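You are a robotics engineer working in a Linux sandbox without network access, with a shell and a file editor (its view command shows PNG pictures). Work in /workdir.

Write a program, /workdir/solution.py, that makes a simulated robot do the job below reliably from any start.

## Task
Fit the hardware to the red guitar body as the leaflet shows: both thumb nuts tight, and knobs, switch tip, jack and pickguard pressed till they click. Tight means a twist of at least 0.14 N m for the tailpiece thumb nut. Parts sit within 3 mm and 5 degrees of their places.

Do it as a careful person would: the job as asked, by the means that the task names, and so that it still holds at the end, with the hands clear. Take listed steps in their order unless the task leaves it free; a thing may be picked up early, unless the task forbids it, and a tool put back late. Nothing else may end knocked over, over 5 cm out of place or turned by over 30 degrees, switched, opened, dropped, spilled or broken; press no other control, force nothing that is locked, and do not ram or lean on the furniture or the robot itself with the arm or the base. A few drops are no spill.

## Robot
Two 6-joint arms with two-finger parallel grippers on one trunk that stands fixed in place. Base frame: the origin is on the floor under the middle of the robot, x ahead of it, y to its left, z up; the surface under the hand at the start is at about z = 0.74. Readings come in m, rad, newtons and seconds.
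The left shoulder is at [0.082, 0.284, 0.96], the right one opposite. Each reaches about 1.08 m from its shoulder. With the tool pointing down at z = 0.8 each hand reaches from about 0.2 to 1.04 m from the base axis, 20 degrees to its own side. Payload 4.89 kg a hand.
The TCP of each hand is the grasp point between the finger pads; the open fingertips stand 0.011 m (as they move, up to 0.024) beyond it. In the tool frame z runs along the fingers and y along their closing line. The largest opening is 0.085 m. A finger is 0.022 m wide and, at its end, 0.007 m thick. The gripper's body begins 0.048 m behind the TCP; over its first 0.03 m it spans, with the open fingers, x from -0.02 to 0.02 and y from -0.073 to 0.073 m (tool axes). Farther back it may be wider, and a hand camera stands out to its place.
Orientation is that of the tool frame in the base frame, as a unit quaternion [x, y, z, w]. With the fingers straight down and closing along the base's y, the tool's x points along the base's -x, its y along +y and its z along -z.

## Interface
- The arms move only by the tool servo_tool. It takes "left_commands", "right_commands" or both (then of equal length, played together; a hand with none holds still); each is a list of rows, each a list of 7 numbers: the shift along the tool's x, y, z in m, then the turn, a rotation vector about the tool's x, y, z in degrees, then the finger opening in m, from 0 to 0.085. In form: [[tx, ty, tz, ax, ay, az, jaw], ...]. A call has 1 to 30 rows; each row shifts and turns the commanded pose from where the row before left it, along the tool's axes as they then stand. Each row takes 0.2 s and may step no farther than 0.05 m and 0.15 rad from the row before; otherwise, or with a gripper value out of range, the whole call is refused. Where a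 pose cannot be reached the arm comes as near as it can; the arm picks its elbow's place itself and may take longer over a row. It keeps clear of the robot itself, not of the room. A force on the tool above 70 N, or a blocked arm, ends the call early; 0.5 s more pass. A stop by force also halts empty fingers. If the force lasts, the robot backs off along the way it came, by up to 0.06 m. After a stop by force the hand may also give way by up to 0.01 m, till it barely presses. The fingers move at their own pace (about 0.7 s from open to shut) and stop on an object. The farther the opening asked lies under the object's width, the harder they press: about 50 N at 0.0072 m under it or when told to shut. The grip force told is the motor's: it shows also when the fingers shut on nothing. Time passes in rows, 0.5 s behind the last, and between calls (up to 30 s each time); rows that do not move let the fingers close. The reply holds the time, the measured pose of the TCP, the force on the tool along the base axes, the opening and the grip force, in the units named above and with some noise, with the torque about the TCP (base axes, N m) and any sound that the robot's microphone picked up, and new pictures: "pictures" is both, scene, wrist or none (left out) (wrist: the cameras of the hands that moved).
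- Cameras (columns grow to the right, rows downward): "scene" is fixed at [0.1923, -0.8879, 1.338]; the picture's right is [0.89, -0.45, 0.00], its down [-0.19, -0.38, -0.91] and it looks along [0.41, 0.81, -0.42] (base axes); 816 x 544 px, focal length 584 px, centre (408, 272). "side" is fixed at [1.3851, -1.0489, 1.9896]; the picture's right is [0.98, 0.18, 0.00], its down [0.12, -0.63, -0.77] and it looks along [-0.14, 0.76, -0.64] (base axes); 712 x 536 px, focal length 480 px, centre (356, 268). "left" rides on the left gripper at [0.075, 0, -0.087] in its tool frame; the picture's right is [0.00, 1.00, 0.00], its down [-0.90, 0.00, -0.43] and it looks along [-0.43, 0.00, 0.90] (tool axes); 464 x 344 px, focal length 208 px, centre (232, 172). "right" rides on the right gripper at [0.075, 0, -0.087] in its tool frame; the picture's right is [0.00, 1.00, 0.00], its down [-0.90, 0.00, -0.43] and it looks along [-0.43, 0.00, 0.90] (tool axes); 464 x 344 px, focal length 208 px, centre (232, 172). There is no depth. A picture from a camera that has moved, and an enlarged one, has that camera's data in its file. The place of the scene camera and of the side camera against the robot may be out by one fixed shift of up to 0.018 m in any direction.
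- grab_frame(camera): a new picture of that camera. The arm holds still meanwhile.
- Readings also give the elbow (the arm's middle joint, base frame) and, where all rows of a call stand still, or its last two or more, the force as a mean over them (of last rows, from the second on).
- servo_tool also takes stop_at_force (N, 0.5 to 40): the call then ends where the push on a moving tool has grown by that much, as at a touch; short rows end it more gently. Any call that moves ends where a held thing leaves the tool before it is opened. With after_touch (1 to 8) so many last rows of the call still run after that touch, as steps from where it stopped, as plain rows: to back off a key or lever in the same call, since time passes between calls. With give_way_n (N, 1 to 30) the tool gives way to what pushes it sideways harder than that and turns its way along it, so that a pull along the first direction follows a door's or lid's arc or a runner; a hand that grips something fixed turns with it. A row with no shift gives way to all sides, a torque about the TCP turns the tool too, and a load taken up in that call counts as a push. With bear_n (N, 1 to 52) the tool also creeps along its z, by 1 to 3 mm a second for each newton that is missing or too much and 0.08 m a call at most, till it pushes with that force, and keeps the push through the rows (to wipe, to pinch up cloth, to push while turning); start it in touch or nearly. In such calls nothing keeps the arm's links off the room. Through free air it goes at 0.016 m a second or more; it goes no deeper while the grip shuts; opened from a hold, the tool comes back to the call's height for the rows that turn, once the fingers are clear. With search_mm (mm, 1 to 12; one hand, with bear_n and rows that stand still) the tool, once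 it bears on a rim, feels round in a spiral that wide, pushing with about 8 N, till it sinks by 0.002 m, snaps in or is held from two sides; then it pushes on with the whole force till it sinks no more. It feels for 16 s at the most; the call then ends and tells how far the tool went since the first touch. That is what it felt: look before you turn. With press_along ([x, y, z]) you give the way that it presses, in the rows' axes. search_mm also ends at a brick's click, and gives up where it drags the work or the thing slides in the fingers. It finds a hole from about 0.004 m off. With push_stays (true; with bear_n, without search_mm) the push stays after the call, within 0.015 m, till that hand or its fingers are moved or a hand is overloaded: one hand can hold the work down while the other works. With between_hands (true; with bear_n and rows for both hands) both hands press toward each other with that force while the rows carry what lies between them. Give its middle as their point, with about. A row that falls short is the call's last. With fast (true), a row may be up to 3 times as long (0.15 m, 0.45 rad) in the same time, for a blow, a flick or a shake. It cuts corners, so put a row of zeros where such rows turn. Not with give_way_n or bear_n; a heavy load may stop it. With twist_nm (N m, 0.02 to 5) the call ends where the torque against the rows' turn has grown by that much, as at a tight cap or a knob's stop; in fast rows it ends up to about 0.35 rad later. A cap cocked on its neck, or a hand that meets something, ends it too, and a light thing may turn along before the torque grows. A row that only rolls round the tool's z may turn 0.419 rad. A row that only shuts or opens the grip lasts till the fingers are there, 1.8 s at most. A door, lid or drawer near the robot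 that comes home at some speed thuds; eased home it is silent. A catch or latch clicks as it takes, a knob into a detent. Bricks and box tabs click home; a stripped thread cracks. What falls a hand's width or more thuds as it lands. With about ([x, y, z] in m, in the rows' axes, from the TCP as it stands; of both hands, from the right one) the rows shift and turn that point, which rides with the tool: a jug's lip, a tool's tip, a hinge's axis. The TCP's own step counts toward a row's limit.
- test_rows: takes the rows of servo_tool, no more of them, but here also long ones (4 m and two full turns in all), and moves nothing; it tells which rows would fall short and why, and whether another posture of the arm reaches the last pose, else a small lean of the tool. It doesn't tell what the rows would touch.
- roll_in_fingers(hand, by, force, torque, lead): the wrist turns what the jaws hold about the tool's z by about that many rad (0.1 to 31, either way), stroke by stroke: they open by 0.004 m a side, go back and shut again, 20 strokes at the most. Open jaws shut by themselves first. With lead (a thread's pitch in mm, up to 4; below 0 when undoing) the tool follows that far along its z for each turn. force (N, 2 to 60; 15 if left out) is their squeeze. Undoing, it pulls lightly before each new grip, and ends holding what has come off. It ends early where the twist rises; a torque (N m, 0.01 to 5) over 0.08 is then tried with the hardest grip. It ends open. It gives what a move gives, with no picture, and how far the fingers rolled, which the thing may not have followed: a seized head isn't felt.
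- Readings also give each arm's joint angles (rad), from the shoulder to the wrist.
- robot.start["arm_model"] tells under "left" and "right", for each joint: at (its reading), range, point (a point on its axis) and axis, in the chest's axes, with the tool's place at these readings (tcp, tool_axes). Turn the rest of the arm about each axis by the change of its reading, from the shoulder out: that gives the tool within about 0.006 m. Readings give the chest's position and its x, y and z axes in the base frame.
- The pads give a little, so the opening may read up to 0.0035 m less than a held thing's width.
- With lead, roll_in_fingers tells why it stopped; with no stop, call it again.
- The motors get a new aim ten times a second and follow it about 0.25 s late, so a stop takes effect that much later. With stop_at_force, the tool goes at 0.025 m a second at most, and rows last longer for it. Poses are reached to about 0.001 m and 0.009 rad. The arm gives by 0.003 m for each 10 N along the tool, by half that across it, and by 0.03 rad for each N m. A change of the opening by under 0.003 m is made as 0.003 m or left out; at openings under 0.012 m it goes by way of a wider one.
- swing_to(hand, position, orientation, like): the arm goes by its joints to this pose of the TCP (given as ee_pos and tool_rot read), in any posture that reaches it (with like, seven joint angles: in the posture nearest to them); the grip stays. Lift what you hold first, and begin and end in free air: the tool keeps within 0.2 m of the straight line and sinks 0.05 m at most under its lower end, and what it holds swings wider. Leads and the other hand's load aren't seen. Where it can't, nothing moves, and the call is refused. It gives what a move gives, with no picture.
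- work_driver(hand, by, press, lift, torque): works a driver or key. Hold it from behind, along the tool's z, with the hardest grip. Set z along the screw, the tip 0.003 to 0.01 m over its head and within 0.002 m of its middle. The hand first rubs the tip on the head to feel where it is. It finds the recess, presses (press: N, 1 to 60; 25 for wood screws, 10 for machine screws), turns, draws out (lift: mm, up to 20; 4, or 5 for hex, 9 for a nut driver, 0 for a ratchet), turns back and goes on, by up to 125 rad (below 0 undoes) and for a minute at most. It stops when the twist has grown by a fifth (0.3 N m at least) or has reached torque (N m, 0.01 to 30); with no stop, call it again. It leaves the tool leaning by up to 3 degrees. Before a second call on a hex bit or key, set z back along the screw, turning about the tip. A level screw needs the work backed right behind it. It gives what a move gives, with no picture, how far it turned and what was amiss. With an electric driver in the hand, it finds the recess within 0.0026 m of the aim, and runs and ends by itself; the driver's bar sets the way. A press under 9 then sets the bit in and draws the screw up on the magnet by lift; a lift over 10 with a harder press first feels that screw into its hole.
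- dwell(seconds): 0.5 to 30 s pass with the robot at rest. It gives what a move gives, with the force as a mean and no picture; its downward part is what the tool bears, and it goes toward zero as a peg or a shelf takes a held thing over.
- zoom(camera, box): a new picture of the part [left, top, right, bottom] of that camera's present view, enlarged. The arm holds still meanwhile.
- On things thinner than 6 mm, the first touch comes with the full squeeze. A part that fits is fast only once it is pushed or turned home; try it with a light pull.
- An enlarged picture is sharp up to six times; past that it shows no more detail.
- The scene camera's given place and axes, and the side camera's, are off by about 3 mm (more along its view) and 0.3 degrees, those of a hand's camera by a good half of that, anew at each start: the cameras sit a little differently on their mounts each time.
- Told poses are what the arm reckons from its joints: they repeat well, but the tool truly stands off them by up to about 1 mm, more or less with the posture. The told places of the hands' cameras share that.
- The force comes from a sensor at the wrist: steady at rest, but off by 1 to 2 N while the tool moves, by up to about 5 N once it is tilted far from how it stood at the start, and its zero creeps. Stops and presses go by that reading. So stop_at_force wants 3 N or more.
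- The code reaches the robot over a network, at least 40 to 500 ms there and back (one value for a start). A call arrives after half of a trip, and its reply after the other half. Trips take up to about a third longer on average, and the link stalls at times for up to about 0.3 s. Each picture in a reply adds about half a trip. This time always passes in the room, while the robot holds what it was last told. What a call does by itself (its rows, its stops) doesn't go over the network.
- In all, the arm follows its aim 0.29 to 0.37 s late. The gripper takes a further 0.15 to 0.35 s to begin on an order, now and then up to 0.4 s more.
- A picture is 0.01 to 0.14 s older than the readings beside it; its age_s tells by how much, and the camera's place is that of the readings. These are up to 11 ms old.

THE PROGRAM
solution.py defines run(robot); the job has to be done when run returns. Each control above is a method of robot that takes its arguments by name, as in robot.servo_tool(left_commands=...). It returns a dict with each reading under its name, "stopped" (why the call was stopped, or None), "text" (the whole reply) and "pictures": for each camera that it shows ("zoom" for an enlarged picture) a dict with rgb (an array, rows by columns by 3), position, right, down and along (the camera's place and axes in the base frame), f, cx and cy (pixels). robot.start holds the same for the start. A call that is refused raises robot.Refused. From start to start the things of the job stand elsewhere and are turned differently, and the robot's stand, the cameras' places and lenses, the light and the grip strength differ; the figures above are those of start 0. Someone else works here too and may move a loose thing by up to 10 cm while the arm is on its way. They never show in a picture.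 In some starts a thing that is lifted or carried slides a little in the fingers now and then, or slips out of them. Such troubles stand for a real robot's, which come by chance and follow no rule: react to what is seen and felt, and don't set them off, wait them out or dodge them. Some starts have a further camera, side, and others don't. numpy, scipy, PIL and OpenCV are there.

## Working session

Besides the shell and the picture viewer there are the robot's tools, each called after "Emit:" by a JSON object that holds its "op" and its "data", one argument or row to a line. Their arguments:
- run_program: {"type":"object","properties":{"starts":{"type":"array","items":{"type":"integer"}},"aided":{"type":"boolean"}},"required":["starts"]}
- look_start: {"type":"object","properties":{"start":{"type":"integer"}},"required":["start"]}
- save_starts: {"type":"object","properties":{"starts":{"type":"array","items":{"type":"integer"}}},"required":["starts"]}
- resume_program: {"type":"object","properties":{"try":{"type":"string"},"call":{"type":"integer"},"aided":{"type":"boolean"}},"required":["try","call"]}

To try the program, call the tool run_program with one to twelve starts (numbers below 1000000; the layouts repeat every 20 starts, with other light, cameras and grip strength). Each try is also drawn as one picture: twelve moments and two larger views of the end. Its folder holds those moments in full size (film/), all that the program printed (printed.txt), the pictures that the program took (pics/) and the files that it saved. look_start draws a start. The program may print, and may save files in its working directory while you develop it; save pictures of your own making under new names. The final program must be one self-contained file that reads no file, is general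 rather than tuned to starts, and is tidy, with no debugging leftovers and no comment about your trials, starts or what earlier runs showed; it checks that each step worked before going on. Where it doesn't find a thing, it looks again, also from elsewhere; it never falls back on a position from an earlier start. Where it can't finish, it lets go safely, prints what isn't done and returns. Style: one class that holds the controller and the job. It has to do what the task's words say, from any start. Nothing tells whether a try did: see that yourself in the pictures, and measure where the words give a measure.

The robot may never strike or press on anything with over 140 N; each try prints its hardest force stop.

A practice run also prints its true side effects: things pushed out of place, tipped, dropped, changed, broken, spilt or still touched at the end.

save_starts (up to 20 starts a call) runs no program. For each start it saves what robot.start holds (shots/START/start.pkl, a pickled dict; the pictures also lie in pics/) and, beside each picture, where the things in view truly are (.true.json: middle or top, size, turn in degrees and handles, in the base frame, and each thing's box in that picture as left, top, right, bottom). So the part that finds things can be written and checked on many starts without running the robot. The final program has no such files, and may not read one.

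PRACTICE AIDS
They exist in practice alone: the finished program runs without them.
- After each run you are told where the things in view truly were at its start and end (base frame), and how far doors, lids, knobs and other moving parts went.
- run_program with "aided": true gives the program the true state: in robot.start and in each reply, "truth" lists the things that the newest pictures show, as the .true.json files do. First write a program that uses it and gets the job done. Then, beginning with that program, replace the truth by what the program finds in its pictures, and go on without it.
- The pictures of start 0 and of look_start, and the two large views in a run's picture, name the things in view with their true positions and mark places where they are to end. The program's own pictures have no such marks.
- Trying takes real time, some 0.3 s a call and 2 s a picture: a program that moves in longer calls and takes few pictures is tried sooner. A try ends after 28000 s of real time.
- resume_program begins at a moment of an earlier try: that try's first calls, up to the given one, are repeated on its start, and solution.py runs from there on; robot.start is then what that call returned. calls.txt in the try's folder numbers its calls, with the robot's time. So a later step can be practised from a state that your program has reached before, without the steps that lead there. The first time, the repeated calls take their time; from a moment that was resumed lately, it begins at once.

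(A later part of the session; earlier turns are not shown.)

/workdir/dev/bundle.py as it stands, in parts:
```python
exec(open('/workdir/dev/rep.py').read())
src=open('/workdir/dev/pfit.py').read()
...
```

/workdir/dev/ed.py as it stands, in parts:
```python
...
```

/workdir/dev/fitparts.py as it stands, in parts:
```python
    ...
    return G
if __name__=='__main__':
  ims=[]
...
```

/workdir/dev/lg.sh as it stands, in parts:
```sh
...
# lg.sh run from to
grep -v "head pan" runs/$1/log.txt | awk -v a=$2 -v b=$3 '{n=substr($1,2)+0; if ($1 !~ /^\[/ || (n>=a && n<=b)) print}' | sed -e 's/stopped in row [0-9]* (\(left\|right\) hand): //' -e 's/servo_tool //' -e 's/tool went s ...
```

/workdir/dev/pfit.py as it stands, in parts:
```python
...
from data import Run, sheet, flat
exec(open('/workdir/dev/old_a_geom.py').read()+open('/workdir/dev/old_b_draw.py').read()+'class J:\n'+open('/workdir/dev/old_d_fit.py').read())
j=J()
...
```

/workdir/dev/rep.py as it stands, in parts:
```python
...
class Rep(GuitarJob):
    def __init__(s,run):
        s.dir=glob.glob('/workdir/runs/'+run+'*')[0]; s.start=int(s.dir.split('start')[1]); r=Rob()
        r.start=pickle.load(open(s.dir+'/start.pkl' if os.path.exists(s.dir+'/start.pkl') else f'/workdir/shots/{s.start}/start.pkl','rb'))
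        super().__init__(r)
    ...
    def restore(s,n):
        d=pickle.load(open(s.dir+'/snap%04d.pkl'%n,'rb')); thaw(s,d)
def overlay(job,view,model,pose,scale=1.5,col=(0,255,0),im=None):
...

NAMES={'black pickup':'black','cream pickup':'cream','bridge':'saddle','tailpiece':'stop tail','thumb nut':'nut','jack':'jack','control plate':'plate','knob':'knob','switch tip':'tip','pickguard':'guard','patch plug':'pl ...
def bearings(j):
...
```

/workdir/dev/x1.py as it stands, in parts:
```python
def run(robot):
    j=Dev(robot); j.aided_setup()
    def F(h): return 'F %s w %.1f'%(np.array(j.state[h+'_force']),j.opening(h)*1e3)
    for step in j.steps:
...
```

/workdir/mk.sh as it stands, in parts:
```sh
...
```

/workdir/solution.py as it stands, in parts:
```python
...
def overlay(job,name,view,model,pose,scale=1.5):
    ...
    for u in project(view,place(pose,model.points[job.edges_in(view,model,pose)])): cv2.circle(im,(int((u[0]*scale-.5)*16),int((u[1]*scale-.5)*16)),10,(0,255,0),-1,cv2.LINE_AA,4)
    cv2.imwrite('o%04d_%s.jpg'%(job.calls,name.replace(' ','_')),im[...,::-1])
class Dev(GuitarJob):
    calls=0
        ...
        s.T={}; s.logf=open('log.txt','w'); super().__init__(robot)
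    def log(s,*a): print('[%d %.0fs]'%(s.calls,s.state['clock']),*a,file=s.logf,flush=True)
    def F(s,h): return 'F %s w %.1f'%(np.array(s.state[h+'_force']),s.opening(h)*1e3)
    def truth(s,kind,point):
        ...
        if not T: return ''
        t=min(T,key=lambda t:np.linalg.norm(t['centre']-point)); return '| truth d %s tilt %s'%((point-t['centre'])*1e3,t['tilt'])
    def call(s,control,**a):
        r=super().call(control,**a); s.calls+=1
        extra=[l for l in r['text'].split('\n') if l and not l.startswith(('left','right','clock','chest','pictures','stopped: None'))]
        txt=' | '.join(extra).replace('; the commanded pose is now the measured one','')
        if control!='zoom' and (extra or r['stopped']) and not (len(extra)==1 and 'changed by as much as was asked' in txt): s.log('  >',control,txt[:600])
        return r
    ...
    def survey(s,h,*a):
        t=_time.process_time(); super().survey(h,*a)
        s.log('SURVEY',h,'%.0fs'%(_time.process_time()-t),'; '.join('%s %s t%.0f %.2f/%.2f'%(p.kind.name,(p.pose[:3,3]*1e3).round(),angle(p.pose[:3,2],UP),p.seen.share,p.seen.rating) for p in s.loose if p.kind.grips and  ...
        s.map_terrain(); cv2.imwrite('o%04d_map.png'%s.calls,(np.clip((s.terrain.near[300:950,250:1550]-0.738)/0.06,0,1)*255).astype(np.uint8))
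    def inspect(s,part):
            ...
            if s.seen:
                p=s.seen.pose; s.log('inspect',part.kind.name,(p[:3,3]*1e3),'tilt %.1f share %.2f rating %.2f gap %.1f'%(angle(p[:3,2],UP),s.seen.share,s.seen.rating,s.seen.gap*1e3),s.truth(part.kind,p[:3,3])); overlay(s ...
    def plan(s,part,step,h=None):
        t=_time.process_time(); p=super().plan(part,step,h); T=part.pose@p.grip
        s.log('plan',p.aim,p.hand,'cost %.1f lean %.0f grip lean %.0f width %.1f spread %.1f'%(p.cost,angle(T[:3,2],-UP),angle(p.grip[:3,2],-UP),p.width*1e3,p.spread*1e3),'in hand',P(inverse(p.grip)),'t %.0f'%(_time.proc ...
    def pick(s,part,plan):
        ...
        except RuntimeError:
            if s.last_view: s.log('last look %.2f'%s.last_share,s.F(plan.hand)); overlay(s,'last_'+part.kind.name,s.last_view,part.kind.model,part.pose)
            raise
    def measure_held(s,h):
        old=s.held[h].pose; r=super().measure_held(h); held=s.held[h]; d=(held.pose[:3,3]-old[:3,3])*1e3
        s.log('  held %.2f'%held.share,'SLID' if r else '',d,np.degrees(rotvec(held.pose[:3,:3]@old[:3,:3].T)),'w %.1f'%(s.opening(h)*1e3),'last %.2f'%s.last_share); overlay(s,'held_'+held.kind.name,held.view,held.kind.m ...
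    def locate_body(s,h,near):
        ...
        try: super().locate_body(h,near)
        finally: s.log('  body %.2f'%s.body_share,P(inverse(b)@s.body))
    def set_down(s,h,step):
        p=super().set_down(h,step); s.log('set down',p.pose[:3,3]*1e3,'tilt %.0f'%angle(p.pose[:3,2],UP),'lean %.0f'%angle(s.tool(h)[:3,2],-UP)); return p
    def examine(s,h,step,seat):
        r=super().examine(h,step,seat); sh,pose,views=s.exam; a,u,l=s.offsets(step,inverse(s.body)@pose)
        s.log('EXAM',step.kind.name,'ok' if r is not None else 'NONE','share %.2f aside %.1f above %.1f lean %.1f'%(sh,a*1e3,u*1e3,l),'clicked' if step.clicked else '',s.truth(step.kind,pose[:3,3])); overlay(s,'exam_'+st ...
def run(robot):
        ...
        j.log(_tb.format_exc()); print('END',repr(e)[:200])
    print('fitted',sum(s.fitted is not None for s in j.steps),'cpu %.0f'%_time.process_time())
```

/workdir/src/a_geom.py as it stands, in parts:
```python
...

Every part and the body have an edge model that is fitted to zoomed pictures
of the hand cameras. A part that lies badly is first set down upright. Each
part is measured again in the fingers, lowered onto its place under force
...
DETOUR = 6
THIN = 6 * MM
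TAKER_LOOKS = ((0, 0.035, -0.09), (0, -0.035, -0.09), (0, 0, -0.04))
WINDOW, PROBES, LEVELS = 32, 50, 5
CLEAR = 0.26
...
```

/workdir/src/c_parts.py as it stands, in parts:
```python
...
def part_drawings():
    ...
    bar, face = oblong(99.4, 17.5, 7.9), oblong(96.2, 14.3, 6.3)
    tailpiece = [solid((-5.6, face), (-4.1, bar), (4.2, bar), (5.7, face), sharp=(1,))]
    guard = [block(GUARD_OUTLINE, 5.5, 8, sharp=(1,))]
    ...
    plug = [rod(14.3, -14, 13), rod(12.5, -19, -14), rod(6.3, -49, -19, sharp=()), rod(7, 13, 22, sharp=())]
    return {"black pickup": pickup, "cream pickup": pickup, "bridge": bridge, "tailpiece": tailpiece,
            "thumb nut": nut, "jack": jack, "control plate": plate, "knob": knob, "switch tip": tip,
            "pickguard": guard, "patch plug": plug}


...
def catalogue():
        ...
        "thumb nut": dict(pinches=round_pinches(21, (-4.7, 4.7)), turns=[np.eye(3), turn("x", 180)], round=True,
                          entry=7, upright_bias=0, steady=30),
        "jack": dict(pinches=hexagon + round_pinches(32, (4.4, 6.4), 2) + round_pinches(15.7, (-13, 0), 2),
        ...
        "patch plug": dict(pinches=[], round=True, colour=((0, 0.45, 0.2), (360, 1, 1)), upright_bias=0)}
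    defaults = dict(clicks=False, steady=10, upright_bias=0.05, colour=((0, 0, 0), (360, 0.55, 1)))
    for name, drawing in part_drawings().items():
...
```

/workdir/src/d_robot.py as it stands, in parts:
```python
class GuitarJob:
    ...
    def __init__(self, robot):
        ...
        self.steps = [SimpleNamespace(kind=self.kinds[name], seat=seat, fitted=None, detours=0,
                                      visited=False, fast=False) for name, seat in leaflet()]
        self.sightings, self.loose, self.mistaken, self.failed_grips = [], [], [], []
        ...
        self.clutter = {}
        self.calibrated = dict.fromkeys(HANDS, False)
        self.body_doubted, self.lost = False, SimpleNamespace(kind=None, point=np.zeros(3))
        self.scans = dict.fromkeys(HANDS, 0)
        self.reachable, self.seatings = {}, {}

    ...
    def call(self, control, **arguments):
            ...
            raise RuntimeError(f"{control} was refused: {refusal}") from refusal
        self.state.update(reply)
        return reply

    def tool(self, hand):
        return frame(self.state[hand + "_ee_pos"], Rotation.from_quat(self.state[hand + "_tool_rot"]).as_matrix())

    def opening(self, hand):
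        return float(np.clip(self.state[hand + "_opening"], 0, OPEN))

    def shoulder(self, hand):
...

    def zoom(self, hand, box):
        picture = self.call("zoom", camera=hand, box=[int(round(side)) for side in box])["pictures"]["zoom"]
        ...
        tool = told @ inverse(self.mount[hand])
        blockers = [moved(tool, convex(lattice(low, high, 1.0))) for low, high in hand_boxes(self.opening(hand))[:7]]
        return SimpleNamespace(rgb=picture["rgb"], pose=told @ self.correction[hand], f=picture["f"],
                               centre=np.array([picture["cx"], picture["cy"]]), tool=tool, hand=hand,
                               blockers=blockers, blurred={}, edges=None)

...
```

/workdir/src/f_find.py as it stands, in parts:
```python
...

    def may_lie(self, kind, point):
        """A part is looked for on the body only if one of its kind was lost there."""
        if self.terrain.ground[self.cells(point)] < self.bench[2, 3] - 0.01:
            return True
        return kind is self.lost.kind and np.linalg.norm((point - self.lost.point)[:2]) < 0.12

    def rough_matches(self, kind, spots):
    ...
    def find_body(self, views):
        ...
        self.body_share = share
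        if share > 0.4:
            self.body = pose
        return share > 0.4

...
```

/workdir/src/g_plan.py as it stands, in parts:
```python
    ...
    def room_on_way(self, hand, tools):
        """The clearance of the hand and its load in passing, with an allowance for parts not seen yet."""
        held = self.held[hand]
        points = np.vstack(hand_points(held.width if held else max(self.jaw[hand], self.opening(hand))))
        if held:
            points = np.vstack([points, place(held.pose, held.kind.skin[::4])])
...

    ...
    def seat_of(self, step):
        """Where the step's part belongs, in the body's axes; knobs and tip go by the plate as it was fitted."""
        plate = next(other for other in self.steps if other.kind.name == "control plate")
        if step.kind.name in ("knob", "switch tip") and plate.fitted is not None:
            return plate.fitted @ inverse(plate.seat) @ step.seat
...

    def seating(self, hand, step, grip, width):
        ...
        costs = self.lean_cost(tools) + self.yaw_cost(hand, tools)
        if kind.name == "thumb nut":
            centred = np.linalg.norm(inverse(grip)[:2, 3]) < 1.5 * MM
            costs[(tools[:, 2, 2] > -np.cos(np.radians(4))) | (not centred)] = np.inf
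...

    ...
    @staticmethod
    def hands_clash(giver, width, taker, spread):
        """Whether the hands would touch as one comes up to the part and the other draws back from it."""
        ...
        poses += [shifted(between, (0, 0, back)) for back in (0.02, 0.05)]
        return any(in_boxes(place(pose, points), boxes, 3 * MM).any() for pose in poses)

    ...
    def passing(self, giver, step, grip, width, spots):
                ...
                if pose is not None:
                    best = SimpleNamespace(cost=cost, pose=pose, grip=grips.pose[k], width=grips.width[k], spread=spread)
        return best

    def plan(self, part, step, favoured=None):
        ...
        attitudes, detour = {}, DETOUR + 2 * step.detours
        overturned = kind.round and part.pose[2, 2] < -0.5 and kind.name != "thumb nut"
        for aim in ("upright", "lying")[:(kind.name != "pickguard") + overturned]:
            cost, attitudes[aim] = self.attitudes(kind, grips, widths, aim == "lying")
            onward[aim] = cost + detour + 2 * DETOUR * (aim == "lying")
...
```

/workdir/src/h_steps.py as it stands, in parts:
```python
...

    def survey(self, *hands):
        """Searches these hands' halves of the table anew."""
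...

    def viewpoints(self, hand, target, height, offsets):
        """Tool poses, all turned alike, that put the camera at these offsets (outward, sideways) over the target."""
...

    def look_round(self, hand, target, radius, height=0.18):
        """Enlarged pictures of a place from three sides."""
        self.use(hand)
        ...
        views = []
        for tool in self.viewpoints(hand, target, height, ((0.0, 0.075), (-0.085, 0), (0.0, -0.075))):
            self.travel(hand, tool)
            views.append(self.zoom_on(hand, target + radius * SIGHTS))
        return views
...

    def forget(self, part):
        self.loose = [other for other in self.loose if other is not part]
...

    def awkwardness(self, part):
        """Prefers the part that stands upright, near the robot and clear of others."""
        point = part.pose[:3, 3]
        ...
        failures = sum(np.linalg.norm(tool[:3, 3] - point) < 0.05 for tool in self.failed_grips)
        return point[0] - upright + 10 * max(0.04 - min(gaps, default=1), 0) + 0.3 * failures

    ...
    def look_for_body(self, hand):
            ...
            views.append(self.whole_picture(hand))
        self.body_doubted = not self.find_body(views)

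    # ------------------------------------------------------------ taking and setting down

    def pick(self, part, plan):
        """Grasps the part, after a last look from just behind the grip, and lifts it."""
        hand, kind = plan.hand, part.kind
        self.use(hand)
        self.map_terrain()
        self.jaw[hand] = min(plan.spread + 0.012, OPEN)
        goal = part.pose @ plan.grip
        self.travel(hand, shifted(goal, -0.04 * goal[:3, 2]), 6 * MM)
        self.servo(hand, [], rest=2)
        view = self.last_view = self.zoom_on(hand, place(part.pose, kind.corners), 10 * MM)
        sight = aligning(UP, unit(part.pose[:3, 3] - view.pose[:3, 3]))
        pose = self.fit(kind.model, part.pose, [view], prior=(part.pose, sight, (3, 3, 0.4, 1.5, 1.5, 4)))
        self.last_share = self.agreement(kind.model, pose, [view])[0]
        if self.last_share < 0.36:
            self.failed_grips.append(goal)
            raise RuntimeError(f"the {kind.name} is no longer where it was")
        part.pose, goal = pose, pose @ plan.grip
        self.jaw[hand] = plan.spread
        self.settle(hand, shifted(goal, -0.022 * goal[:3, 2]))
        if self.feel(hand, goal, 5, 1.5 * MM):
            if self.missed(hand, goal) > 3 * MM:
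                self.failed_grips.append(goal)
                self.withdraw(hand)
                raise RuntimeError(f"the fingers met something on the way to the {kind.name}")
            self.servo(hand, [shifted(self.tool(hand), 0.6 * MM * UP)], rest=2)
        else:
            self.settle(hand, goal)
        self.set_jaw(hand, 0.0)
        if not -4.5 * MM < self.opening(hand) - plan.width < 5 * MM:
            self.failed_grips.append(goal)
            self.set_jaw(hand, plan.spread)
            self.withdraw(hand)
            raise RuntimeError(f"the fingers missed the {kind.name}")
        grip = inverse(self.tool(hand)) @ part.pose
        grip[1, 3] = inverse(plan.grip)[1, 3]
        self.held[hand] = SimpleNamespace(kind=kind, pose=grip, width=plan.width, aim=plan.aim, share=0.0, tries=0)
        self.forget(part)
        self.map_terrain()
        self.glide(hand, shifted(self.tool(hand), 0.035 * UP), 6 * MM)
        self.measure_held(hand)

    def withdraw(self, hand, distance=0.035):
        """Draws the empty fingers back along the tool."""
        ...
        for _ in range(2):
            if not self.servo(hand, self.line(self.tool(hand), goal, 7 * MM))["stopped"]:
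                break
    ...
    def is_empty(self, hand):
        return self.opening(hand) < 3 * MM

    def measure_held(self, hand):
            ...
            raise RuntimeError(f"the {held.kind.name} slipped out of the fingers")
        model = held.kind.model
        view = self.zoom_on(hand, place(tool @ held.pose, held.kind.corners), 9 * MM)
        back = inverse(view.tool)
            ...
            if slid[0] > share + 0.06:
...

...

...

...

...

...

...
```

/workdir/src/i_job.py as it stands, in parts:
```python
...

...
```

```bash
cd /workdir; python3 - <<'E'
exec(open('/workdir/dev/ed.py').read())
f='d_robot.py'
sub(f,'''        self.state.update(reply)
        return reply
''','''        self.state.update(reply)
        self.clicks += any(line.startswith("heard") and ("snap" in line or "click" in line)
                           for line in reply["text"].split("\\n"))
        for hand in HANDS:
            if self.held[hand] and "left the tool" in (reply["stopped"] or "") and hand + "_commands" in arguments:
                self.held[hand].gone = True
        return reply
''')
sub(f,"visited=False, fast=False) for name","placed=None, hand=None, fast=False) for name")
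sub(f,"self.scans = dict.fromkeys(HANDS, 0)\n","self.scans, self.stale = dict.fromkeys(HANDS, 0), set(HANDS)\n        self.clicks = self.vain_searches = 0\n")
sub(f,'''        blockers = [moved(tool, convex(lattice(low, high, 1.0))) for low, high in hand_boxes(self.opening(hand))[:7]]
''','')
sub(f,"blockers=blockers, blurred","blockers=self.hand_shapes(hand, tool), blurred")
sub(f,'''    def zoom(self, hand, box):''','''    def hand_shapes(self, hand, tool):
        return [moved(tool, convex(lattice(low, high, 1.0))) for low, high in hand_boxes(self.opening(hand))[:7]]

    def zoom(self, hand, box):''')

f='f_find.py'
sub(f,'''        if share > 0.4:
            self.body = pose
        return share > 0.4''','''        if share > 0.4:
            self.body = pose
        return share > 0.4''')
sub(f,'''    def may_lie(self, kind, point):
        """A part is looked for on the body only if one of its kind was lost there."""
        if self.terrain.ground[self.cells(point)] < self.bench[2, 3] - 0.01:
            return True
        return kind is self.lost.kind and np.linalg.norm((point - self.lost.point)[:2]) < 0.12
''','''    def on_body(self, point):
        return self.terrain.ground[self.cells(point)] > self.bench[2, 3] - 0.01

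    def may_lie(self, kind, point):
        """A part is looked for on the body only if one of its kind was lost there."""
        near = kind is self.lost.kind and np.linalg.norm((point - self.lost.point)[:2]) < 0.12
        return near or not self.on_body(point)
''')

f='h_steps.py'
cut(f,'    def survey(self','    def viewpoints','''    def survey(self):
        """Searches anew those halves of the table on which something may have changed."""
        self.search({hand: self.scan(hand) for hand in HANDS if hand in self.stale})
        self.stale.clear()

    def search(self, stations):
        spots = self.bench[:3, 3] + at_height(lattice((-0.26, -0.54), (0.3, 0.54), 0.04), BOARD_LEVEL + 0.008)
        halves = {hand: spots[(spots[:, 1] - self.bench[1, 3]) * SIDE[hand] > -0.03] for hand in stations}
        self.sightings = [one for one in self.sightings if self.side_of(one.pose[:3, 3]) not in stations
                          or (one.sure and self.on_body(one.pose[:3, 3]))]
        self.find_parts(sum(stations.values(), []), np.unique(np.vstack(list(halves.values())), axis=0))
        for hand in stations:
            self.clutter[hand] = self.find_cords(stations[hand], halves[hand])
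        self.map_terrain()

''')
cut(f,'    def forget(self','    def awkwardness','''    def note(self, kind, pose):
        """Enters a part whose place is known."""
        self.sightings.append(SimpleNamespace(kind=kind, pose=pose, share=1.0, rating=1.0, sure=True))
        self.assign()

    def forget(self, part):
        """Drops a sighting, and those that lost to it at its place."""
        outline = cKDTree(place(part.pose, part.kind.skin)[:, :2])
        self.sightings = [one for one in self.sightings if one is not part and (
            any(one is other for other in self.loose) or outline.query(one.pose[:2, 3])[0] > 4 * MM)]
        self.assign()

    def lose(self, kind, point):
        """Notes that a part has gone from a place, so that the table round it is searched again."""
        self.lost = SimpleNamespace(kind=kind, point=point)
        self.stale |= {self.side_of(point + (0, aside, 0)) for aside in (-0.08, 0.08)}

    def inspect(self, part):
        """Measures a loose part from close by and returns the hand that looked."""
        kind, point = part.kind, part.pose[:3, 3]
        hand = self.nearest_hand(point)
        views = self.look_round(hand, point, kind.radius + 0.008)
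        self.map_terrain(without=part)
        seen = self.identify(kind, [[view] for view in views], point)
        if seen and not (seen.rating > 0.12 - 0.04 * self.vain_searches and self.is_vacant(kind, seen.pose, 6 * MM)):
            seen = None
        if part.sure and self.on_body(point):
            again = self.rate(kind, self.fit(kind.model, part.pose, views), views)
            seen = again if again.share > (seen.share - 0.03 if seen else 0.45) else seen
        self.seen = seen, views
        if seen is None:
            self.sightings = [one for one in self.sightings if one is not part]
            self.assign()
            if part.sure or part.rating > CLEAR:
                self.lose(kind, point)
            else:
                self.mistaken.append((kind, point))
            raise RuntimeError(f"the {kind.name} is not where it was expected")
        part.pose, part.sure = self.fit(kind.model, seen.pose, views, (1, 0.6, 0.4)), True
        return hand

    def choose_part(self, step):
        """A loose part for this step, the one that lies best; searches the table where that is called for."""
        if self.stale:
            self.survey()
        parts = [part for part in self.loose if part.kind is step.kind]
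        if parts:
            return min(parts, key=self.awkwardness)
        self.vain_searches += 1
        if self.vain_searches > 4:
            raise LookupError(f"no {step.kind.name} was found")
        self.stale = set(HANDS)
        if self.vain_searches % 2 == 0:
            self.mistaken.clear()
            step.placed, step.hand = self.seat_of(step), self.nearest_hand((self.body @ step.seat)[:3, 3])
        raise RuntimeError(f"no {step.kind.name} is in sight")

''')
sub(f,'''"""Prefers the part that stands upright, near the robot and clear of others."""''','''"""Prefers the part that was seen clearly and stands upright, near the robot and clear of others."""''')
sub(f,"+ 0.3 * failures","+ 0.3 * failures - 5 * min(part.rating, CLEAR)")
sub(f,'''        self.body_doubted = not self.find_body(views)
''','''        if not self.find_body(views):
            raise RuntimeError("the body is not in sight")
        self.body_doubted = False
        self.map_ground()
        self.map_terrain()
''')
cut(f,'    def pick(self','    def withdraw','''    def pick(self, part, plan):
        """Grasps the part, after a last look from just behind the grip, and lifts it."""
        hand, kind = plan.hand, part.kind
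        self.use(hand)
        self.map_terrain()
        self.jaw[hand] = min(plan.spread + 0.012, OPEN)
        goal = part.pose @ plan.approach
        self.travel(hand, goal @ frame((0, 0, -0.04)), 6 * MM)
        self.servo(hand, [], rest=2)
        view = self.last_view = self.zoom_on(hand, place(part.pose, kind.corners), 10 * MM)
        sight = aligning(UP, unit(part.pose[:3, 3] - view.pose[:3, 3]))
        pose = self.fit(kind.model, part.pose, [view], prior=(part.pose, sight, (3, 3, 0.4, 1.5, 1.5, 4)))
        self.last_share = self.agreement(kind.model, pose, [view])[0]
        if self.last_share < 0.36:
            self.failed_grips.append(goal)
            raise RuntimeError(f"the {kind.name} is no longer where it was")
        part.pose = pose
        self.grasp(hand, kind, pose, plan)
        self.forget(part)
        if self.feel(hand, shifted(self.tool(hand), 0.035 * UP), 12, 5 * MM) and not self.is_empty(hand):
            self.failed_grips.append(goal)
            self.servo(hand, self.line(self.tool(hand), pose @ plan.approach, 2 * MM), rest=1)
            self.let_go(hand)
            self.note(kind, pose)
            raise RuntimeError(f"the {kind.name} is stuck")
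        self.measure_held(hand)

    def grasp(self, hand, kind, pose, plan):
        """Brings the open fingers up to a part and shuts them on it."""
        goal = pose @ plan.approach
        self.jaw[hand] = plan.spread
        self.settle(hand, goal @ frame((0, 0, -0.022)))
        if not self.feel(hand, goal, 5, 1.5 * MM):
            self.settle(hand, goal)
        elif self.missed(hand, goal) < 3 * MM:
            self.servo(hand, [shifted(self.tool(hand), 0.6 * MM * UP)], rest=2)
        if self.missed(hand, goal) < 3.6 * MM:
            self.set_jaw(hand, 0.0)
        if self.jaw[hand] or not -4.5 * MM < self.opening(hand) - plan.width < 5 * MM:
            self.failed_grips.append(goal)
            self.set_jaw(hand, plan.spread)
            self.withdraw(hand)
            raise RuntimeError(f"the fingers missed the {kind.name}")
        grip = inverse(plan.grip) @ plan.approach @ inverse(self.tool(hand)) @ pose
        grip[1, 3] = inverse(plan.grip)[1, 3]
        self.held[hand] = SimpleNamespace(kind=kind, pose=grip, width=plan.width, aim=plan.aim, share=0.0, tries=0,
                                          gone=False)

    def pass_over(self, giver, step):
        """Gives the held part to the other hand, low over the board; tells whether there was a way to."""
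        held, taker = self.held[giver], OTHER[giver]
        spots = self.landing_spots(giver, self.tool(giver)[:3, 3], step)
        plan = self.passing(giver, step, inverse(held.pose), held.width, spots)
        held.tries += 1
        if plan is None:
            return False
        step.detours += 1
        self.travel(giver, plan.pose @ inverse(held.pose), 6 * MM)
        self.measure_held(giver)
        try:
            pose = self.measure_offered(giver, plan)
            held.pose = inverse(self.tool(giver)) @ pose
            if self.hands_clash(inverse(held.pose), held.width, plan.grip, plan.spread, 0.5 * MM):
                raise RuntimeError(f"the {held.kind.name} has slid in the fingers")
            self.grasp(taker, held.kind, pose, plan)
            self.let_go(giver)
        finally:
            idle = giver if self.held[taker] else taker
            self.withdraw(idle, 0.08, 0.02)
            self.park(idle)
        self.measure_held(taker)
        return True

    def measure_offered(self, giver, plan):
        """The pose of the part in the giver's fingers, as the other hand sees it in coming up."""
        held, taker = self.held[giver], OTHER[giver]
        kind, pose, views = held.kind, self.tool(giver) @ held.pose, []
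        self.jaw[taker] = min(plan.spread + 0.012, OPEN)
        self.travel(taker, pose @ plan.grip @ frame((0, 0, -0.12)))
        for shift in TAKER_LOOKS:
            self.settle(taker, pose @ plan.grip @ frame(shift))
            views.append(self.zoom_on(taker, place(pose, kind.corners), 12 * MM))
            views[-1].blockers += self.hand_shapes(giver, self.tool(giver))
        pads = self.tool(giver) @ frame((0, 0, fingertip_reach(held.width) - 4 * MM))
        poses = [self.fit(kind.model, pads @ frame((x * MM, 0, 0), turn("y", lean)) @ inverse(pads) @ pose, views,
                          (4, 2.5, 1.6, 1, 0.6, 0.4)) for x, lean in itertools.product((0, 5, -5), (0, 8, -8))]
        best = max((self.rate(kind, pose, views) for pose in poses), key=lambda one: one.share)
        self.seen = best, views
        if best.share < 0.45:
            raise RuntimeError(f"the {kind.name} is not to be seen in the other hand")
        return best.pose

''')
sub(f,"def withdraw(self, hand, distance=0.035):","def withdraw(self, hand, distance=0.035, pace=7 * MM):")
sub(f,"self.line(self.tool(hand), goal, 7 * MM))[","self.line(self.tool(hand), goal, pace))[")
sub(f,'''        return self.opening(hand) < 3 * MM
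''','''        held = self.held[hand]
        return self.opening(hand) < 3 * MM if held.width > THIN else held.gone
''')
sub(f,'''        model = held.kind.model
        view =''','''        if held.width < THIN:
            return False
        model = held.kind.model
        view =''')
sub(f,'''            if slid[0] > share + 0.06:
''','''            if slid[0] > share + 0.05 + 15 * np.linalg.norm(slid[1][:3, 3] - pose[:3, 3]):
''')
sub(f,'''        step.detours += 1
        for _ in range(3):''','''        step.detours, step.placed = step.detours + 1, None
        for _ in range(3):''')
sub(f,'''        part = SimpleNamespace(kind=held.kind, pose=self.tool(hand) @ held.pose, unconfirmed=False)
        self.let_go(hand)
        self.loose.append(part)
        return part
''','''        pose = self.tool(hand) @ held.pose
        self.let_go(hand)
        self.note(held.kind, pose)
''')
sub(f,'''        spots = self.landing_spots(hand, SimpleNamespace(kind=held.kind, pose=now), step)
        for lying in (True, False) if held.aim == "lying" else (False, True):''','''        spots = self.landing_spots(hand, now[:3, 3], step)
        for lying in ((True, False) if held.aim == "lying" else (False, True))[:1 + held.kind.round]:''')
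cut(f,'    def heard_snap','    def line_up','')
sub(f,'''            self.travel(hand, above, 6 * MM)
            self.settle(hand, above)
            self.locate_body''','''            self.travel(hand, above, 6 * MM)
            step.placed, step.hand, step.fast = seat, hand, False
            self.settle(hand, above)
            self.locate_body''')
cut(f,'    def insert(self',None,'''    def insert(self, hand, step):
        """Lowers the held part onto its seat, feels it in and lets go; tells whether the grip allowed that."""
        held, kind = self.held[hand], step.kind
        held.tries += 1
        seat = self.line_up(hand, step)
        if seat is None:
            return False
        goal, clicks = seat @ inverse(held.pose), self.clicks
        self.note_insert(hand, 'over', goal)
        self.feel(hand, shifted(goal, -4 * MM * UP), 6)
        self.note_insert(hand, 'felt', goal)
        if self.is_empty(hand):
            raise RuntimeError(f"the {kind.name} slipped out of the fingers")
        down = (self.tool(hand)[:3, :3].T @ -UP).tolist()
        height = self.tool(hand)[2, 3] - goal[2, 3]
        if kind.screws:
            step.fast = self.screw_down(hand)
        elif kind.clicks or height > 3 * MM:
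            self.servo(hand, [], rest=5, bear_n=45 if kind.clicks else 10, search_mm=3, press_along=down)
            step.fast = self.clicks > clicks
        self.note_insert(hand, 'searched', goal)
        self.let_go(hand)
        return True

    def screw_down(self, hand):
        """Turns the nut between the fingers; tells whether it came tight."""
        for _ in range(5):
            reply = self.call("roll_in_fingers", hand=hand, by=12, force=15, torque=NUT_TORQUE, lead=1.0)
            self.jaw[hand] = self.opening(hand)
            if "rose to the torque" in reply["text"]:
                return True
        return False

    def reach_down(self, hand, point, opening, tilts):
        """Brings the fingertips to just above a point and returns the tool's pose for them to be there."""
        self.use(hand)
        self.map_terrain()
        self.jaw[hand] = opening
        outward = point - self.shoulder(hand)
        heading = np.degrees(np.arctan2(outward[1], outward[0]))
        axes = [pointing_down(heading + yaw, tilt) for tilt in tilts for yaw in (0, 30, -30, 60, -60, 90, -90)]
        tools = np.array([frame(point - fingertip_reach(opening) * one[:, 2], one) for one in axes])
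        rooms = self.room(tools, opening)
        for tool, room in zip(tools, rooms):
            if room > min(0, rooms.max()) - 0.5 * MM and self.can_reach(hand, tool):
                self.travel(hand, shifted(tool, 0.022 * UP), 6 * MM)
                self.settle(hand, shifted(tool, 0.012 * UP))
                return tool
        raise RuntimeError(f"the {hand} hand cannot get at that place")

    def press(self, hand, point):
        """Pushes down on a point with the shut fingers; tells whether a click was heard."""
        tool, clicks = self.reach_down(hand, point, 0.0, (0, 10, 20)), self.clicks
        self.feel(hand, shifted(tool, -4 * MM * UP), 5)
        self.note_insert(hand, 'touch', tool)
        self.servo(hand, [], rest=10, bear_n=52, press_along=(tool[:3, :3].T @ -UP).tolist())
        self.note_insert(hand, 'pressed', tool)
        self.withdraw(hand)
        return self.clicks > clicks

    def tighten(self, hand, point, jammed):
        """Takes hold of a nut on its stud and screws it down, first backing it off if it has jammed."""
        self.feel(hand, self.reach_down(hand, point - 2 * MM * UP, 0.031, (0,)), 5)
        if jammed:
            self.call("roll_in_fingers", hand=hand, by=-6, force=30, torque=2 * NUT_TORQUE, lead=-1.0)
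        tight = self.screw_down(hand)
        self.set_jaw(hand, 0.031)
        self.withdraw(hand)
        return tight

    def examine(self, step):
        """Looks at a seat and returns the pose of the part on it, in the body's axes, or None."""
        kind = step.kind
        radii = (0.05, kind.radius + 0.008) if kind.radius < 0.03 else (kind.radius,)
        views = self.look_round(step.hand, (self.body @ step.placed)[:3, 3], *radii)
        self.refit_body(views[::len(radii)], without=step)
        views, seat = views[len(radii) - 1::len(radii)], self.body @ step.placed
        others = list(self.assembly(without=step).solids.values()) + [self.slab]
        for view in views:
            view.blockers += [moved(self.body, shape) for shape in others]
        rises = np.arange(-1.5, kind.entry + 3, 1.5)
        priors = [(seat, (2, 2, 1, 0.5, 0.5, 3))] + [(shifted(seat, rise * MM * UP), (3, 3, 3, 3, 3, 3)) for rise in rises]
        poses = [self.fit(kind.model, seed, views, (2.5, 1.5, 1, 0.6, 0.4), (seed, np.eye(3), spreads))
                 for seed, spreads in priors]
        shares = np.array([self.agreement(kind.model, pose, views)[0] for pose in poses])
        shares[0] += 0.03
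        pose = poses[shares.argmax()]
        self.exam = shares.max(), pose, views
        return inverse(self.body) @ pose if shares.max() > 0.45 and self.has_colour(kind, pose, views) else None
''')
sub(f,'''    def look_round(self, hand, target, radius, height=0.18):
        """Enlarged pictures of a place from three sides."""''','''    def look_round(self, hand, target, *radii):
        """Pictures of a place from three sides, enlarged to each radius."""''')
sub(f,"self.viewpoints(hand, target, height, ((0.0, 0.075)","self.viewpoints(hand, target, 0.18, ((0.0, 0.075)")
sub(f,"views.append(self.zoom_on(hand, target + radius * SIGHTS))","views += [self.zoom_on(hand, target + radius * SIGHTS) for radius in radii]")
sub('a_geom.py',"THIN = 6 * MM\n","THIN = 6 * MM\nNUT_TORQUE = 0.2\n")
sub('c_parts.py',"defaults = dict(clicks=False,","defaults = dict(clicks=False, screws=False,")
sub('c_parts.py',"entry=7, upright_bias=0,","entry=7, screws=True, upright_bias=0,")
f='g_plan.py'
sub(f,"def hands_clash(giver, width, taker, spread):","def hands_clash(giver, width, taker, spread, margin=3 * MM):")
sub(f,"boxes, 3 * MM).any() for pose","boxes, margin).any() for pose")
sub(f,'''best = SimpleNamespace(cost=cost, pose=pose, grip=grips.pose[k], width=grips.width[k], spread=spread)''',
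'''best = SimpleNamespace(cost=cost, aim="seat", pose=pose, grip=grips.pose[k],
                                           approach=grips.pose[k], width=grips.width[k], spread=spread)''')
sub(f,'''        if kind.name == "thumb nut":
            centred''','''        if kind.screws:
            centred''')

f='i_job.py'
cut(f,'    def finish(self',None,'''    def finish(self, step):
        """Checks what lies on the step's seat and drives it home; a part that sits badly is noted as loose."""
        kind = step.kind
        for rounds in range(3):
            pose = self.examine(step)
            if pose is None:
                self.lose(kind, (self.body @ step.placed)[:3, 3])
                step.placed = None
                raise RuntimeError(f"the {kind.name} is not on its seat")
            aside, above, lean = self.offsets(step, pose)
            fast = step.fast or (rounds == 2 if kind.clicks else not kind.screws)
            if aside < 2 * MM and above < 1.8 * MM and lean < 4.5 and fast:
                step.fitted = pose
                return
            entered = aside < 2.5 * MM and lean < 12 and above < (kind.entry - 2.5 * kind.clicks) * MM
            if rounds == 2 or not (entered and (kind.clicks or kind.screws)):
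                break
            if kind.screws:
                step.fast = self.tighten(step.hand, (self.body @ pose)[:3, 3], jammed=step.fast)
            for point in kind.press_points if kind.clicks else ():
                step.fast |= self.press(step.hand, place(self.body @ pose, point))
        step.placed = None
        self.note(kind, self.body @ pose)
        raise RuntimeError(f"the {kind.name} does not sit right")

    def holder(self):
        return next((hand for hand in HANDS if self.held[hand]), None)

    def advance(self, step):
        """Takes the step's part one move on: into the fingers, the other hand, onto the board or onto its seat."""
        hand = self.holder()
        if self.body_doubted:
            self.look_for_body(hand or HANDS[0])
        elif hand:
            held = self.held[hand]
            onward = {"seat": self.insert, "pass": self.pass_over}.get(held.aim)
            if not (onward and held.tries < 2 and onward(hand, step)):
                self.set_down(hand, step)
        elif step.placed is not None:
            self.finish(step)
        else:
            part = self.choose_part(step)
            self.pick(part, self.plan(part, step, self.inspect(part)))

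    def recover(self):
        """After trouble: notes a part that has left the fingers, and gets the hands into free air."""
        for hand in HANDS:
            held, tool = self.held[hand], self.tool(hand)
            if held:
                self.set_jaw(hand, 0.0)
                if self.is_empty(hand):
                    self.held[hand] = None
                    self.lose(held.kind, tool[:3, 3])
            if self.room_on_way(hand, tool[None])[0] < 0.015:
                self.servo(hand, self.line(tool, shifted(tool, 0.03 * UP), 6 * MM), rest=1)

    def carry_out(self, step):
        troubles = self.vain_searches = 0
        while step.fitted is None:
            if troubles + step.detours > 20:
                raise LookupError(f"the {step.kind.name} could not be fitted")
            try:
                self.advance(step)
            except RuntimeError as trouble:
                troubles += 1
                self.report(trouble)
                self.recover()

    def report(self, trouble):
        print(f"Trying again: {trouble}.")

    def work(self):
        self.take_bearings()
        for step in self.steps:
            self.carry_out(step)
        for hand in HANDS:
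            self.park(hand)
''')
E
cat > dev/devbase.py <<'E'


# ======================= development only
import time as _time, pickle as _pickle, traceback as _tb, resource as _res
np.set_printoptions(precision=1, suppress=True, linewidth=200)
NAMES={'black pickup':'black','cream pickup':'cream','bridge':'saddle','tailpiece':'stop tail','thumb nut':'nut','jack':'jack','control plate':'plate','knob':'knob','switch tip':'tip','pickguard':'guard','patch plug':'plug'}
def P(T): return '%s %s'%((T[:3,3]*1e3).round(1),np.degrees(rotvec(T[:3,:3])).round(1))
def overlay(job,name,view,model,pose,scale=1.5):
    im=cv2.resize(view.rgb,None,fx=scale,fy=scale,interpolation=cv2.INTER_CUBIC)
    if pose is not None:
      for u in project(view,place(pose,model.points[job.edges_in(view,model,pose)])): cv2.circle(im,(int((u[0]*scale-.5)*16),int((u[1]*scale-.5)*16)),10,(0,255,0),-1,cv2.LINE_AA,4)
    cv2.imwrite('o%04d_%s.jpg'%(job.calls,name.replace(' ','_')),im[...,::-1])
KEEP='jaw held mount lens correction steps sightings loose mistaken failed_grips body bench clutter calibrated body_doubted lost scans stale clicks vain_searches calls'.split()
def freeze(s,f):
    class Pk(_pickle.Pickler):
        def persistent_id(p,o): return o.name if isinstance(o,SimpleNamespace) and hasattr(o,'drawing') else None
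    for h in s.held.values():
        if h: h.view=None
    Pk(f).dump({**{k:getattr(s,k) for k in KEEP},'state':{k:v for k,v in s.state.items() if k!='pictures'}})
def thaw(s,f,state=False):
    class Up(_pickle.Unpickler):
        def persistent_load(p,n): return s.kinds[n]
    d=Up(f).load(); st=d.pop('state'); s.__dict__.update(d)
    if state: s.state.update(st)
    s.map_ground(); s.map_terrain()
class Dev(GuitarJob):
    calls=0; last_share=0
    def __init__(s,robot):
        s.T={}; s.logf=open('log.txt','w'); super().__init__(robot); _pickle.dump(dict(robot.start),open('start.pkl','wb'))
    def log(s,*a): print('[%d %.0fs]'%(s.calls,s.state['clock']),*a,file=s.logf,flush=True)
    def F(s,h): return 'F %s w %.1f'%(np.array(s.state[h+'_force']),s.opening(h)*1e3)
    def truth(s,kind,point):
        T=[t for t in s.state.get('truth',[]) if NAMES[kind.name] in t['name'] and 'size' in t]
        if not T: return ''
        t=min(T,key=lambda t:np.linalg.norm(t['centre']-point)); return '| truth d %s tilt %s'%((point-t['centre'])*1e3,t['tilt'])
    def call(s,control,**a):
        r=super().call(control,**a); s.calls+=1
        extra=[l for l in r['text'].split('\n') if l and not l.startswith(('left','right','clock','chest','pictures','stopped: None','head pan'))]
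        txt=' | '.join(extra).replace('; the commanded pose is now the measured one','')
        if control!='zoom' and (extra or r['stopped']) and not (len(extra)==1 and 'changed by as much as was asked' in txt): s.log('  >',control,txt[:600])
        return r
    def report(s,t): s.log('TROUBLE',t)
    def note_insert(s,h,what,goal): s.log('   ',what,(s.tool(h)[:3,3]-goal[:3,3])*1e3,s.F(h))
    def advance(s,step):
        with open('snap%04d.pkl'%s.calls,'wb') as f: freeze(s,f)
        super().advance(step)
    def calibrate(s,h):
        r=super().calibrate(h); s.log('calibrate',h,r,P(s.correction[h])); return r
    def take_bearings(s):
        super().take_bearings(); s.log('body',P(s.body),'%.2f'%s.body_share,'bench',P(inverse(s.body)@s.bench),'stand',P(s.stand),'%.2f'%s.stand_share)
    def survey(s):
        t=_time.process_time(); h=sorted(s.stale); super().survey()
        s.log('SURVEY',h,'%.0fs'%(_time.process_time()-t),'; '.join('%s %s t%.0f %.2f/%.2f'%(p.kind.name,(p.pose[:3,3]*1e3).round(),angle(p.pose[:3,2],UP),p.share,p.rating) for p in s.loose if p.kind.grips and s.side_of(p.pose[:3,3]) in h),'| plugs',sum(not p.kind.grips for p in s.loose),'| missing',[k.name for k in s.kinds.values() if k.grips and s.missing(k)])
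        s.map_terrain(); cv2.imwrite('o%04d_map.png'%s.calls,(np.clip((s.terrain.near[0:900,150:1450]-0.738)/0.06,0,1)*255).astype(np.uint8))
    def inspect(s,part):
        s.seen=None
        try: return super().inspect(part)
        finally:
            if s.seen:
                one,views=s.seen; p=one.pose if one else None
                if one: s.log('inspect',part.kind.name,(p[:3,3]*1e3),'tilt %.1f share %.2f rating %.2f'%(angle(p[:3,2],UP),one.share,one.rating),s.truth(part.kind,p[:3,3]))
                else: s.log('inspect',part.kind.name,part.pose[:3,3]*1e3,'NONE',s.truth(part.kind,part.pose[:3,3]))
                overlay(s,'insp_'+part.kind.name,views[1],part.kind.model,p)
    def measure_offered(s,g,plan):
        s.seen=None; held=s.held[g]; was=s.tool(g)@held.pose
        try: return super().measure_offered(g,plan)
        finally:
            if s.seen:
                one,views=s.seen; s.log('  offered %.2f'%one.share,P(inverse(was)@one.pose),'at',one.pose[:3,3]*1e3,'taker in hand',P(inverse(plan.grip)),'leans %.0f %.0f'%tuple(angle(s.tool(h)[:3,2],-UP) for h in HANDS)); overlay(s,'offer_'+held.kind.name,views[2],held.kind.model,one.pose)
    def plan(s,part,step,h=None):
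        t=_time.process_time(); p=super().plan(part,step,h); T=part.pose@p.approach
        s.log('plan',p.aim,p.hand,'cost %.1f lean %.0f grip lean %.0f width %.1f spread %.1f'%(p.cost,angle(T[:3,2],-UP),angle(p.grip[:3,2],-UP),p.width*1e3,p.spread*1e3),'in hand',P(inverse(p.grip)),'t %.0f'%(_time.process_time()-t)); return p
    def pick(s,part,plan):
        s.last_view=None
        try: super().pick(part,plan)
        except RuntimeError:
            if s.last_view: s.log('last look %.2f'%s.last_share,s.F(plan.hand)); overlay(s,'last_'+part.kind.name,s.last_view,part.kind.model,part.pose)
            raise
    def measure_held(s,h):
        old=s.held[h].pose; r=super().measure_held(h); held=s.held[h]; d=(held.pose[:3,3]-old[:3,3])*1e3
        s.log('  held %.2f'%held.share,'SLID' if r else '',d,np.degrees(rotvec(held.pose[:3,:3]@old[:3,:3].T)),'w %.1f'%(s.opening(h)*1e3),'last %.2f'%s.last_share)
        if held.width>THIN: overlay(s,'held_'+held.kind.name,held.view,held.kind.model,held.pose)
        return r
    def locate_body(s,h,near):
        b=s.body
        try: super().locate_body(h,near)
        finally: s.log('  body %.2f'%s.body_share,P(inverse(b)@s.body))
    def set_down(s,h,step):
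        super().set_down(h,step); p=s.sightings[-1]; s.log('set down',p.pose[:3,3]*1e3,'tilt %.0f'%angle(p.pose[:3,2],UP),'lean %.0f'%angle(s.tool(h)[:3,2],-UP))
    def examine(s,step):
        r=super().examine(step); sh,pose,views=s.exam; a,u,l=s.offsets(step,inverse(s.body)@pose)
        s.log('EXAM',step.kind.name,'ok' if r is not None else 'NONE','share %.2f aside %.1f above %.1f lean %.1f'%(sh,a*1e3,u*1e3,l),'fast' if step.fast else '',s.truth(step.kind,pose[:3,3])); overlay(s,'exam_'+step.kind.name,views[1],step.kind.model,pose); return r
def drive(j,work):
    try: work()
    except Exception as e:
        j.log(_tb.format_exc()); print('END',repr(e)[:200])
    print('fitted',sum(s.fitted is not None for s in j.steps),'cpu %.0f'%_time.process_time(),'MB',_res.getrusage(0).ru_maxrss//1000)
E
cat > dev/x2.py <<'E'
def run(robot):
    j=Dev(robot); drive(j,j.work)
E
cat > dev/x3.py <<'E'
# only some steps
def run(robot):
    j=Dev(robot)
    def work():
        j.take_bearings(); j.survey()
        for step in j.steps:
            part=[p for p in j.loose if p.kind is step.kind]
            if step.kind.name=='pickguard' or (step.kind.name in('bridge','control plate') and part and part[0].pose[2,2]<0.9) or (step.kind.name=='cream pickup' and part and part[0].pose[0,3]>0.98): j.carry_out(step)
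        for h in HANDS: j.park(h)
    drive(j,work)
E
cat > /tmp/t1.py <<'E'
exec(open('/workdir/dev/rep.py').read())
src=open('/workdir/dev/devbase.py').read(); import pickle as _pickle
exec(src[src.index('KEEP='):src.index('class Dev')])
def ends(j):
    z=j.zooms; return z[6+23], z[6+47] if len(z)>53 else None
for run in sys.argv[1:]:
    j=Rep(run); bearings(j); a,b=ends(j); j.search({h:survey_views(j,h,e) for h,e in zip(HANDS,(a,b)) if e}); j.calls=0
    freeze(j,open('/workdir/dev/snap_%s.pkl'%run[-3:],'wb')); print(run,' '.join('%s:%.2f'%(p.kind.name[:5],p.rating) for p in j.loose if p.kind.grips),flush=True)
E
export OMP_NUM_THREADS=1; (python3 /tmp/t1.py 011_start{100,103,106,108,111} > /tmp/a.txt 2>&1 &  python3 /tmp/t1.py 011_start{101,105,109,110,112} > /tmp/b.txt 2>&1; wait); cat /tmp/a.txt /tmp/b.txt
```

```text
011_start100 bridg:0.56 cream:0.57 contr:0.49 pickg:0.50 knob:0.48 switc:0.40 tailp:0.42 black:0.38 thumb:0.41 jack:0.40 thumb:0.29 knob:0.33 knob:0.28
011_start103 contr:0.59 black:0.54 pickg:0.52 bridg:0.52 cream:0.45 switc:0.47 jack:0.42 tailp:0.33 knob:0.40 thumb:0.40 knob:0.36 knob:0.29 thumb:0.11
011_start106 contr:0.68 bridg:0.51 cream:0.49 switc:0.42 black:0.44 jack:0.43 thumb:0.39 thumb:0.37 tailp:0.28 pickg:0.30 knob:0.31 knob:0.30 knob:0.28
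011_start108 black:0.70 contr:0.64 pickg:0.61 cream:0.56 jack:0.57 switc:0.48 bridg:0.38 thumb:0.34 tailp:0.27 knob:0.35 knob:0.31 thumb:0.29 knob:0.26
011_start111 pickg:0.64 cream:0.59 bridg:0.52 switc:0.47 contr:0.47 black:0.42 thumb:0.42 jack:0.42 thumb:0.27 knob:0.29 tailp:0.13 knob:0.26 knob:0.25
011_start101 pickg:0.70 contr:0.52 jack:0.54 black:0.39 tailp:0.44 cream:0.39 switc:0.34 knob:0.42 bridg:0.25 thumb:0.35 knob:0.35 knob:0.30 thumb:0.25
011_start105 black:0.71 switc:0.64 pickg:0.60 contr:0.59 jack:0.61 cream:0.54 thumb:0.55 bridg:0.39 tailp:0.31 knob:0.30 knob:0.29 thumb:0.14 knob:0.22
011_start109 pickg:0.62 black:0.53 contr:0.48 cream:0.40 switc:0.30 tailp:0.40 jack:0.39 bridg:0.31 thumb:0.29 thumb:0.30 knob:0.27 knob:0.26 knob:0.25
011_start110 black:0.60 cream:0.56 jack:0.49 contr:0.46 bridg:0.47 pickg:0.41 switc:0.51 tailp:0.45 knob:0.45 thumb:0.36 thumb:0.29 knob:0.34 knob:0.27
011_start112 black:0.71 contr:0.60 pickg:0.57 switc:0.60 cream:0.53 bridg:0.48 jack:0.43 thumb:0.42 thumb:0.46 tailp:0.36 knob:0.34 knob:0.25 knob:0.26
```

```bash
cd /workdir; ls dev/snap_*; ./mk.sh x2; cat > dev/t_plan.py <<'E'
exec(open('/workdir/dev/rep.py').read())
src=open('/workdir/dev/devbase.py').read(); import pickle as _pickle
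exec(src[src.index('KEEP='):src.index('class Dev')])
def loaded(n):
    j=Rep('011_start%s'%n); thaw(j,open('/workdir/dev/snap_%s.pkl'%n,'rb')); return j
if __name__=='__main__':
  for n in sys.argv[1:]:
    j=loaded(n); out=[]
    for step in j.steps:
        part=j.choose_part(step) if not j.stale.clear() else None
        t=time.process_time()
        try:
            p=j.plan(part,step,j.nearest_hand(part.pose[:3,3])); T=part.pose@p.approach
            if p.aim!='seat' or p.cost>11 or step.kind.name=='pickguard': out.append('%s(t%.0f): %s %s c%.1f lean %.0f w%.0f/%.0f %.0fs'%(step.kind.name,angle(part.pose[:3,2],UP),p.aim,p.hand,p.cost,angle(T[:3,2],-UP),p.width*1e3,p.spread*1e3,time.process_time()-t))
        except RuntimeError as e: out.append('!! %s (t%.0f) %s %.0fs'%(e,angle(part.pose[:3,2],UP),part.pose[:3,3]*1e3,time.process_time()-t))
        step.fitted=step.seat; j.forget(part)
    print(n,' | '.join(out),flush=True)
E
export OMP_NUM_THREADS=1; (timeout 550 python3 dev/t_plan.py 100 103 106 108 111 > /tmp/a.txt 2>&1 &  timeout 550 python3 dev/t_plan.py 101 105 109 110 112 > /tmp/b.txt 2>&1; wait); cat /tmp/a.txt /tmp/b.txt
```

```text
dev/snap_100.pkl
dev/snap_101.pkl
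dev/snap_103.pkl
dev/snap_105.pkl
dev/snap_106.pkl
dev/snap_108.pkl
dev/snap_109.pkl
dev/snap_110.pkl
dev/snap_111.pkl
dev/snap_112.pkl
2173 solution.py
Traceback (most recent call last):
  File "/workdir/dev/t_plan.py", line 13, in <module>
    p=j.plan(part,step,j.nearest_hand(part.pose[:3,3])); T=part.pose@p.approach
  File "<string>", line 1473, in plan
TypeError: slice indices must be integers or None or have an __index__ method
Traceback (most recent call last):
  File "/workdir/dev/t_plan.py", line 13, in <module>
    p=j.plan(part,step,j.nearest_hand(part.pose[:3,3])); T=part.pose@p.approach
  File "<string>", line 1473, in plan
TypeError: slice indices must be integers or None or have an __index__ method
```

```bash
cd /workdir; python3 - <<'E'
exec(open('/workdir/dev/ed.py').read())
sub('g_plan.py','''        overturned = kind.round and part.pose[2, 2] < -0.5 and kind.name != "thumb nut"
        for aim in ("upright", "lying")[:(kind.name != "pickguard") + overturned]:
''','''        aims = [] if kind.name == "pickguard" else ["upright"]
        if kind.round and not kind.screws and part.pose[2, 2] < -0.5:
            aims.append("lying")
        for aim in aims:
''')
E
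export OMP_NUM_THREADS=1; (timeout 550 python3 dev/t_plan.py 100 103 106 108 111 > /tmp/a.txt 2>&1 &  timeout 550 python3 dev/t_plan.py 101 105 109 110 112 > /tmp/b.txt 2>&1; wait); cat /tmp/a.txt /tmp/b.txt
```

```text
100 thumb nut(t92): upright left c12.9 lean 29 w21/35 1s | knob(t179): lying right c24.9 lean 29 w22/36 1s | switch tip(t84): seat right c13.5 lean 54 w12/16 0s | pickguard(t21): seat right c5.9 lean 20 w44/58 0s
103 !! no way found to take the cream pickup (t0) [1013.3  284.2  752.9] 0s | thumb nut(t85): upright left c12.2 lean 40 w21/35 1s | pickguard(t34): seat right c10.0 lean 34 w48/62 2s
106 !! no way found to take the pickguard (t29) [ 565.9 -142.1  758.2] 10s
108 bridge(t86): pass left c18.3 lean 16 w13/17 0s | pickguard(t22): seat right c5.3 lean 21 w44/58 1s
111 thumb nut(t89): upright left c12.8 lean 29 w21/35 1s | switch tip(t90): seat right c13.5 lean 31 w12/26 0s | pickguard(t11): seat right c4.5 lean 11 w44/58 1s
101 pickguard(t20): seat right c8.0 lean 14 w48/62 1s
105 !! no way found to take the thumb nut (t85) [641.  278.2 748.8] 1s | pickguard(t4): seat right c5.5 lean 18 w44/58 5s
109 pickguard(t9): seat right c3.4 lean 9 w44/58 1s
110 pickguard(t32): pass right c16.1 lean 34 w2/59 5s
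112 switch tip(t67): seat right c11.6 lean 25 w12/20 0s | pickguard(t31): pass right c16.2 lean 35 w2/59 5s
```

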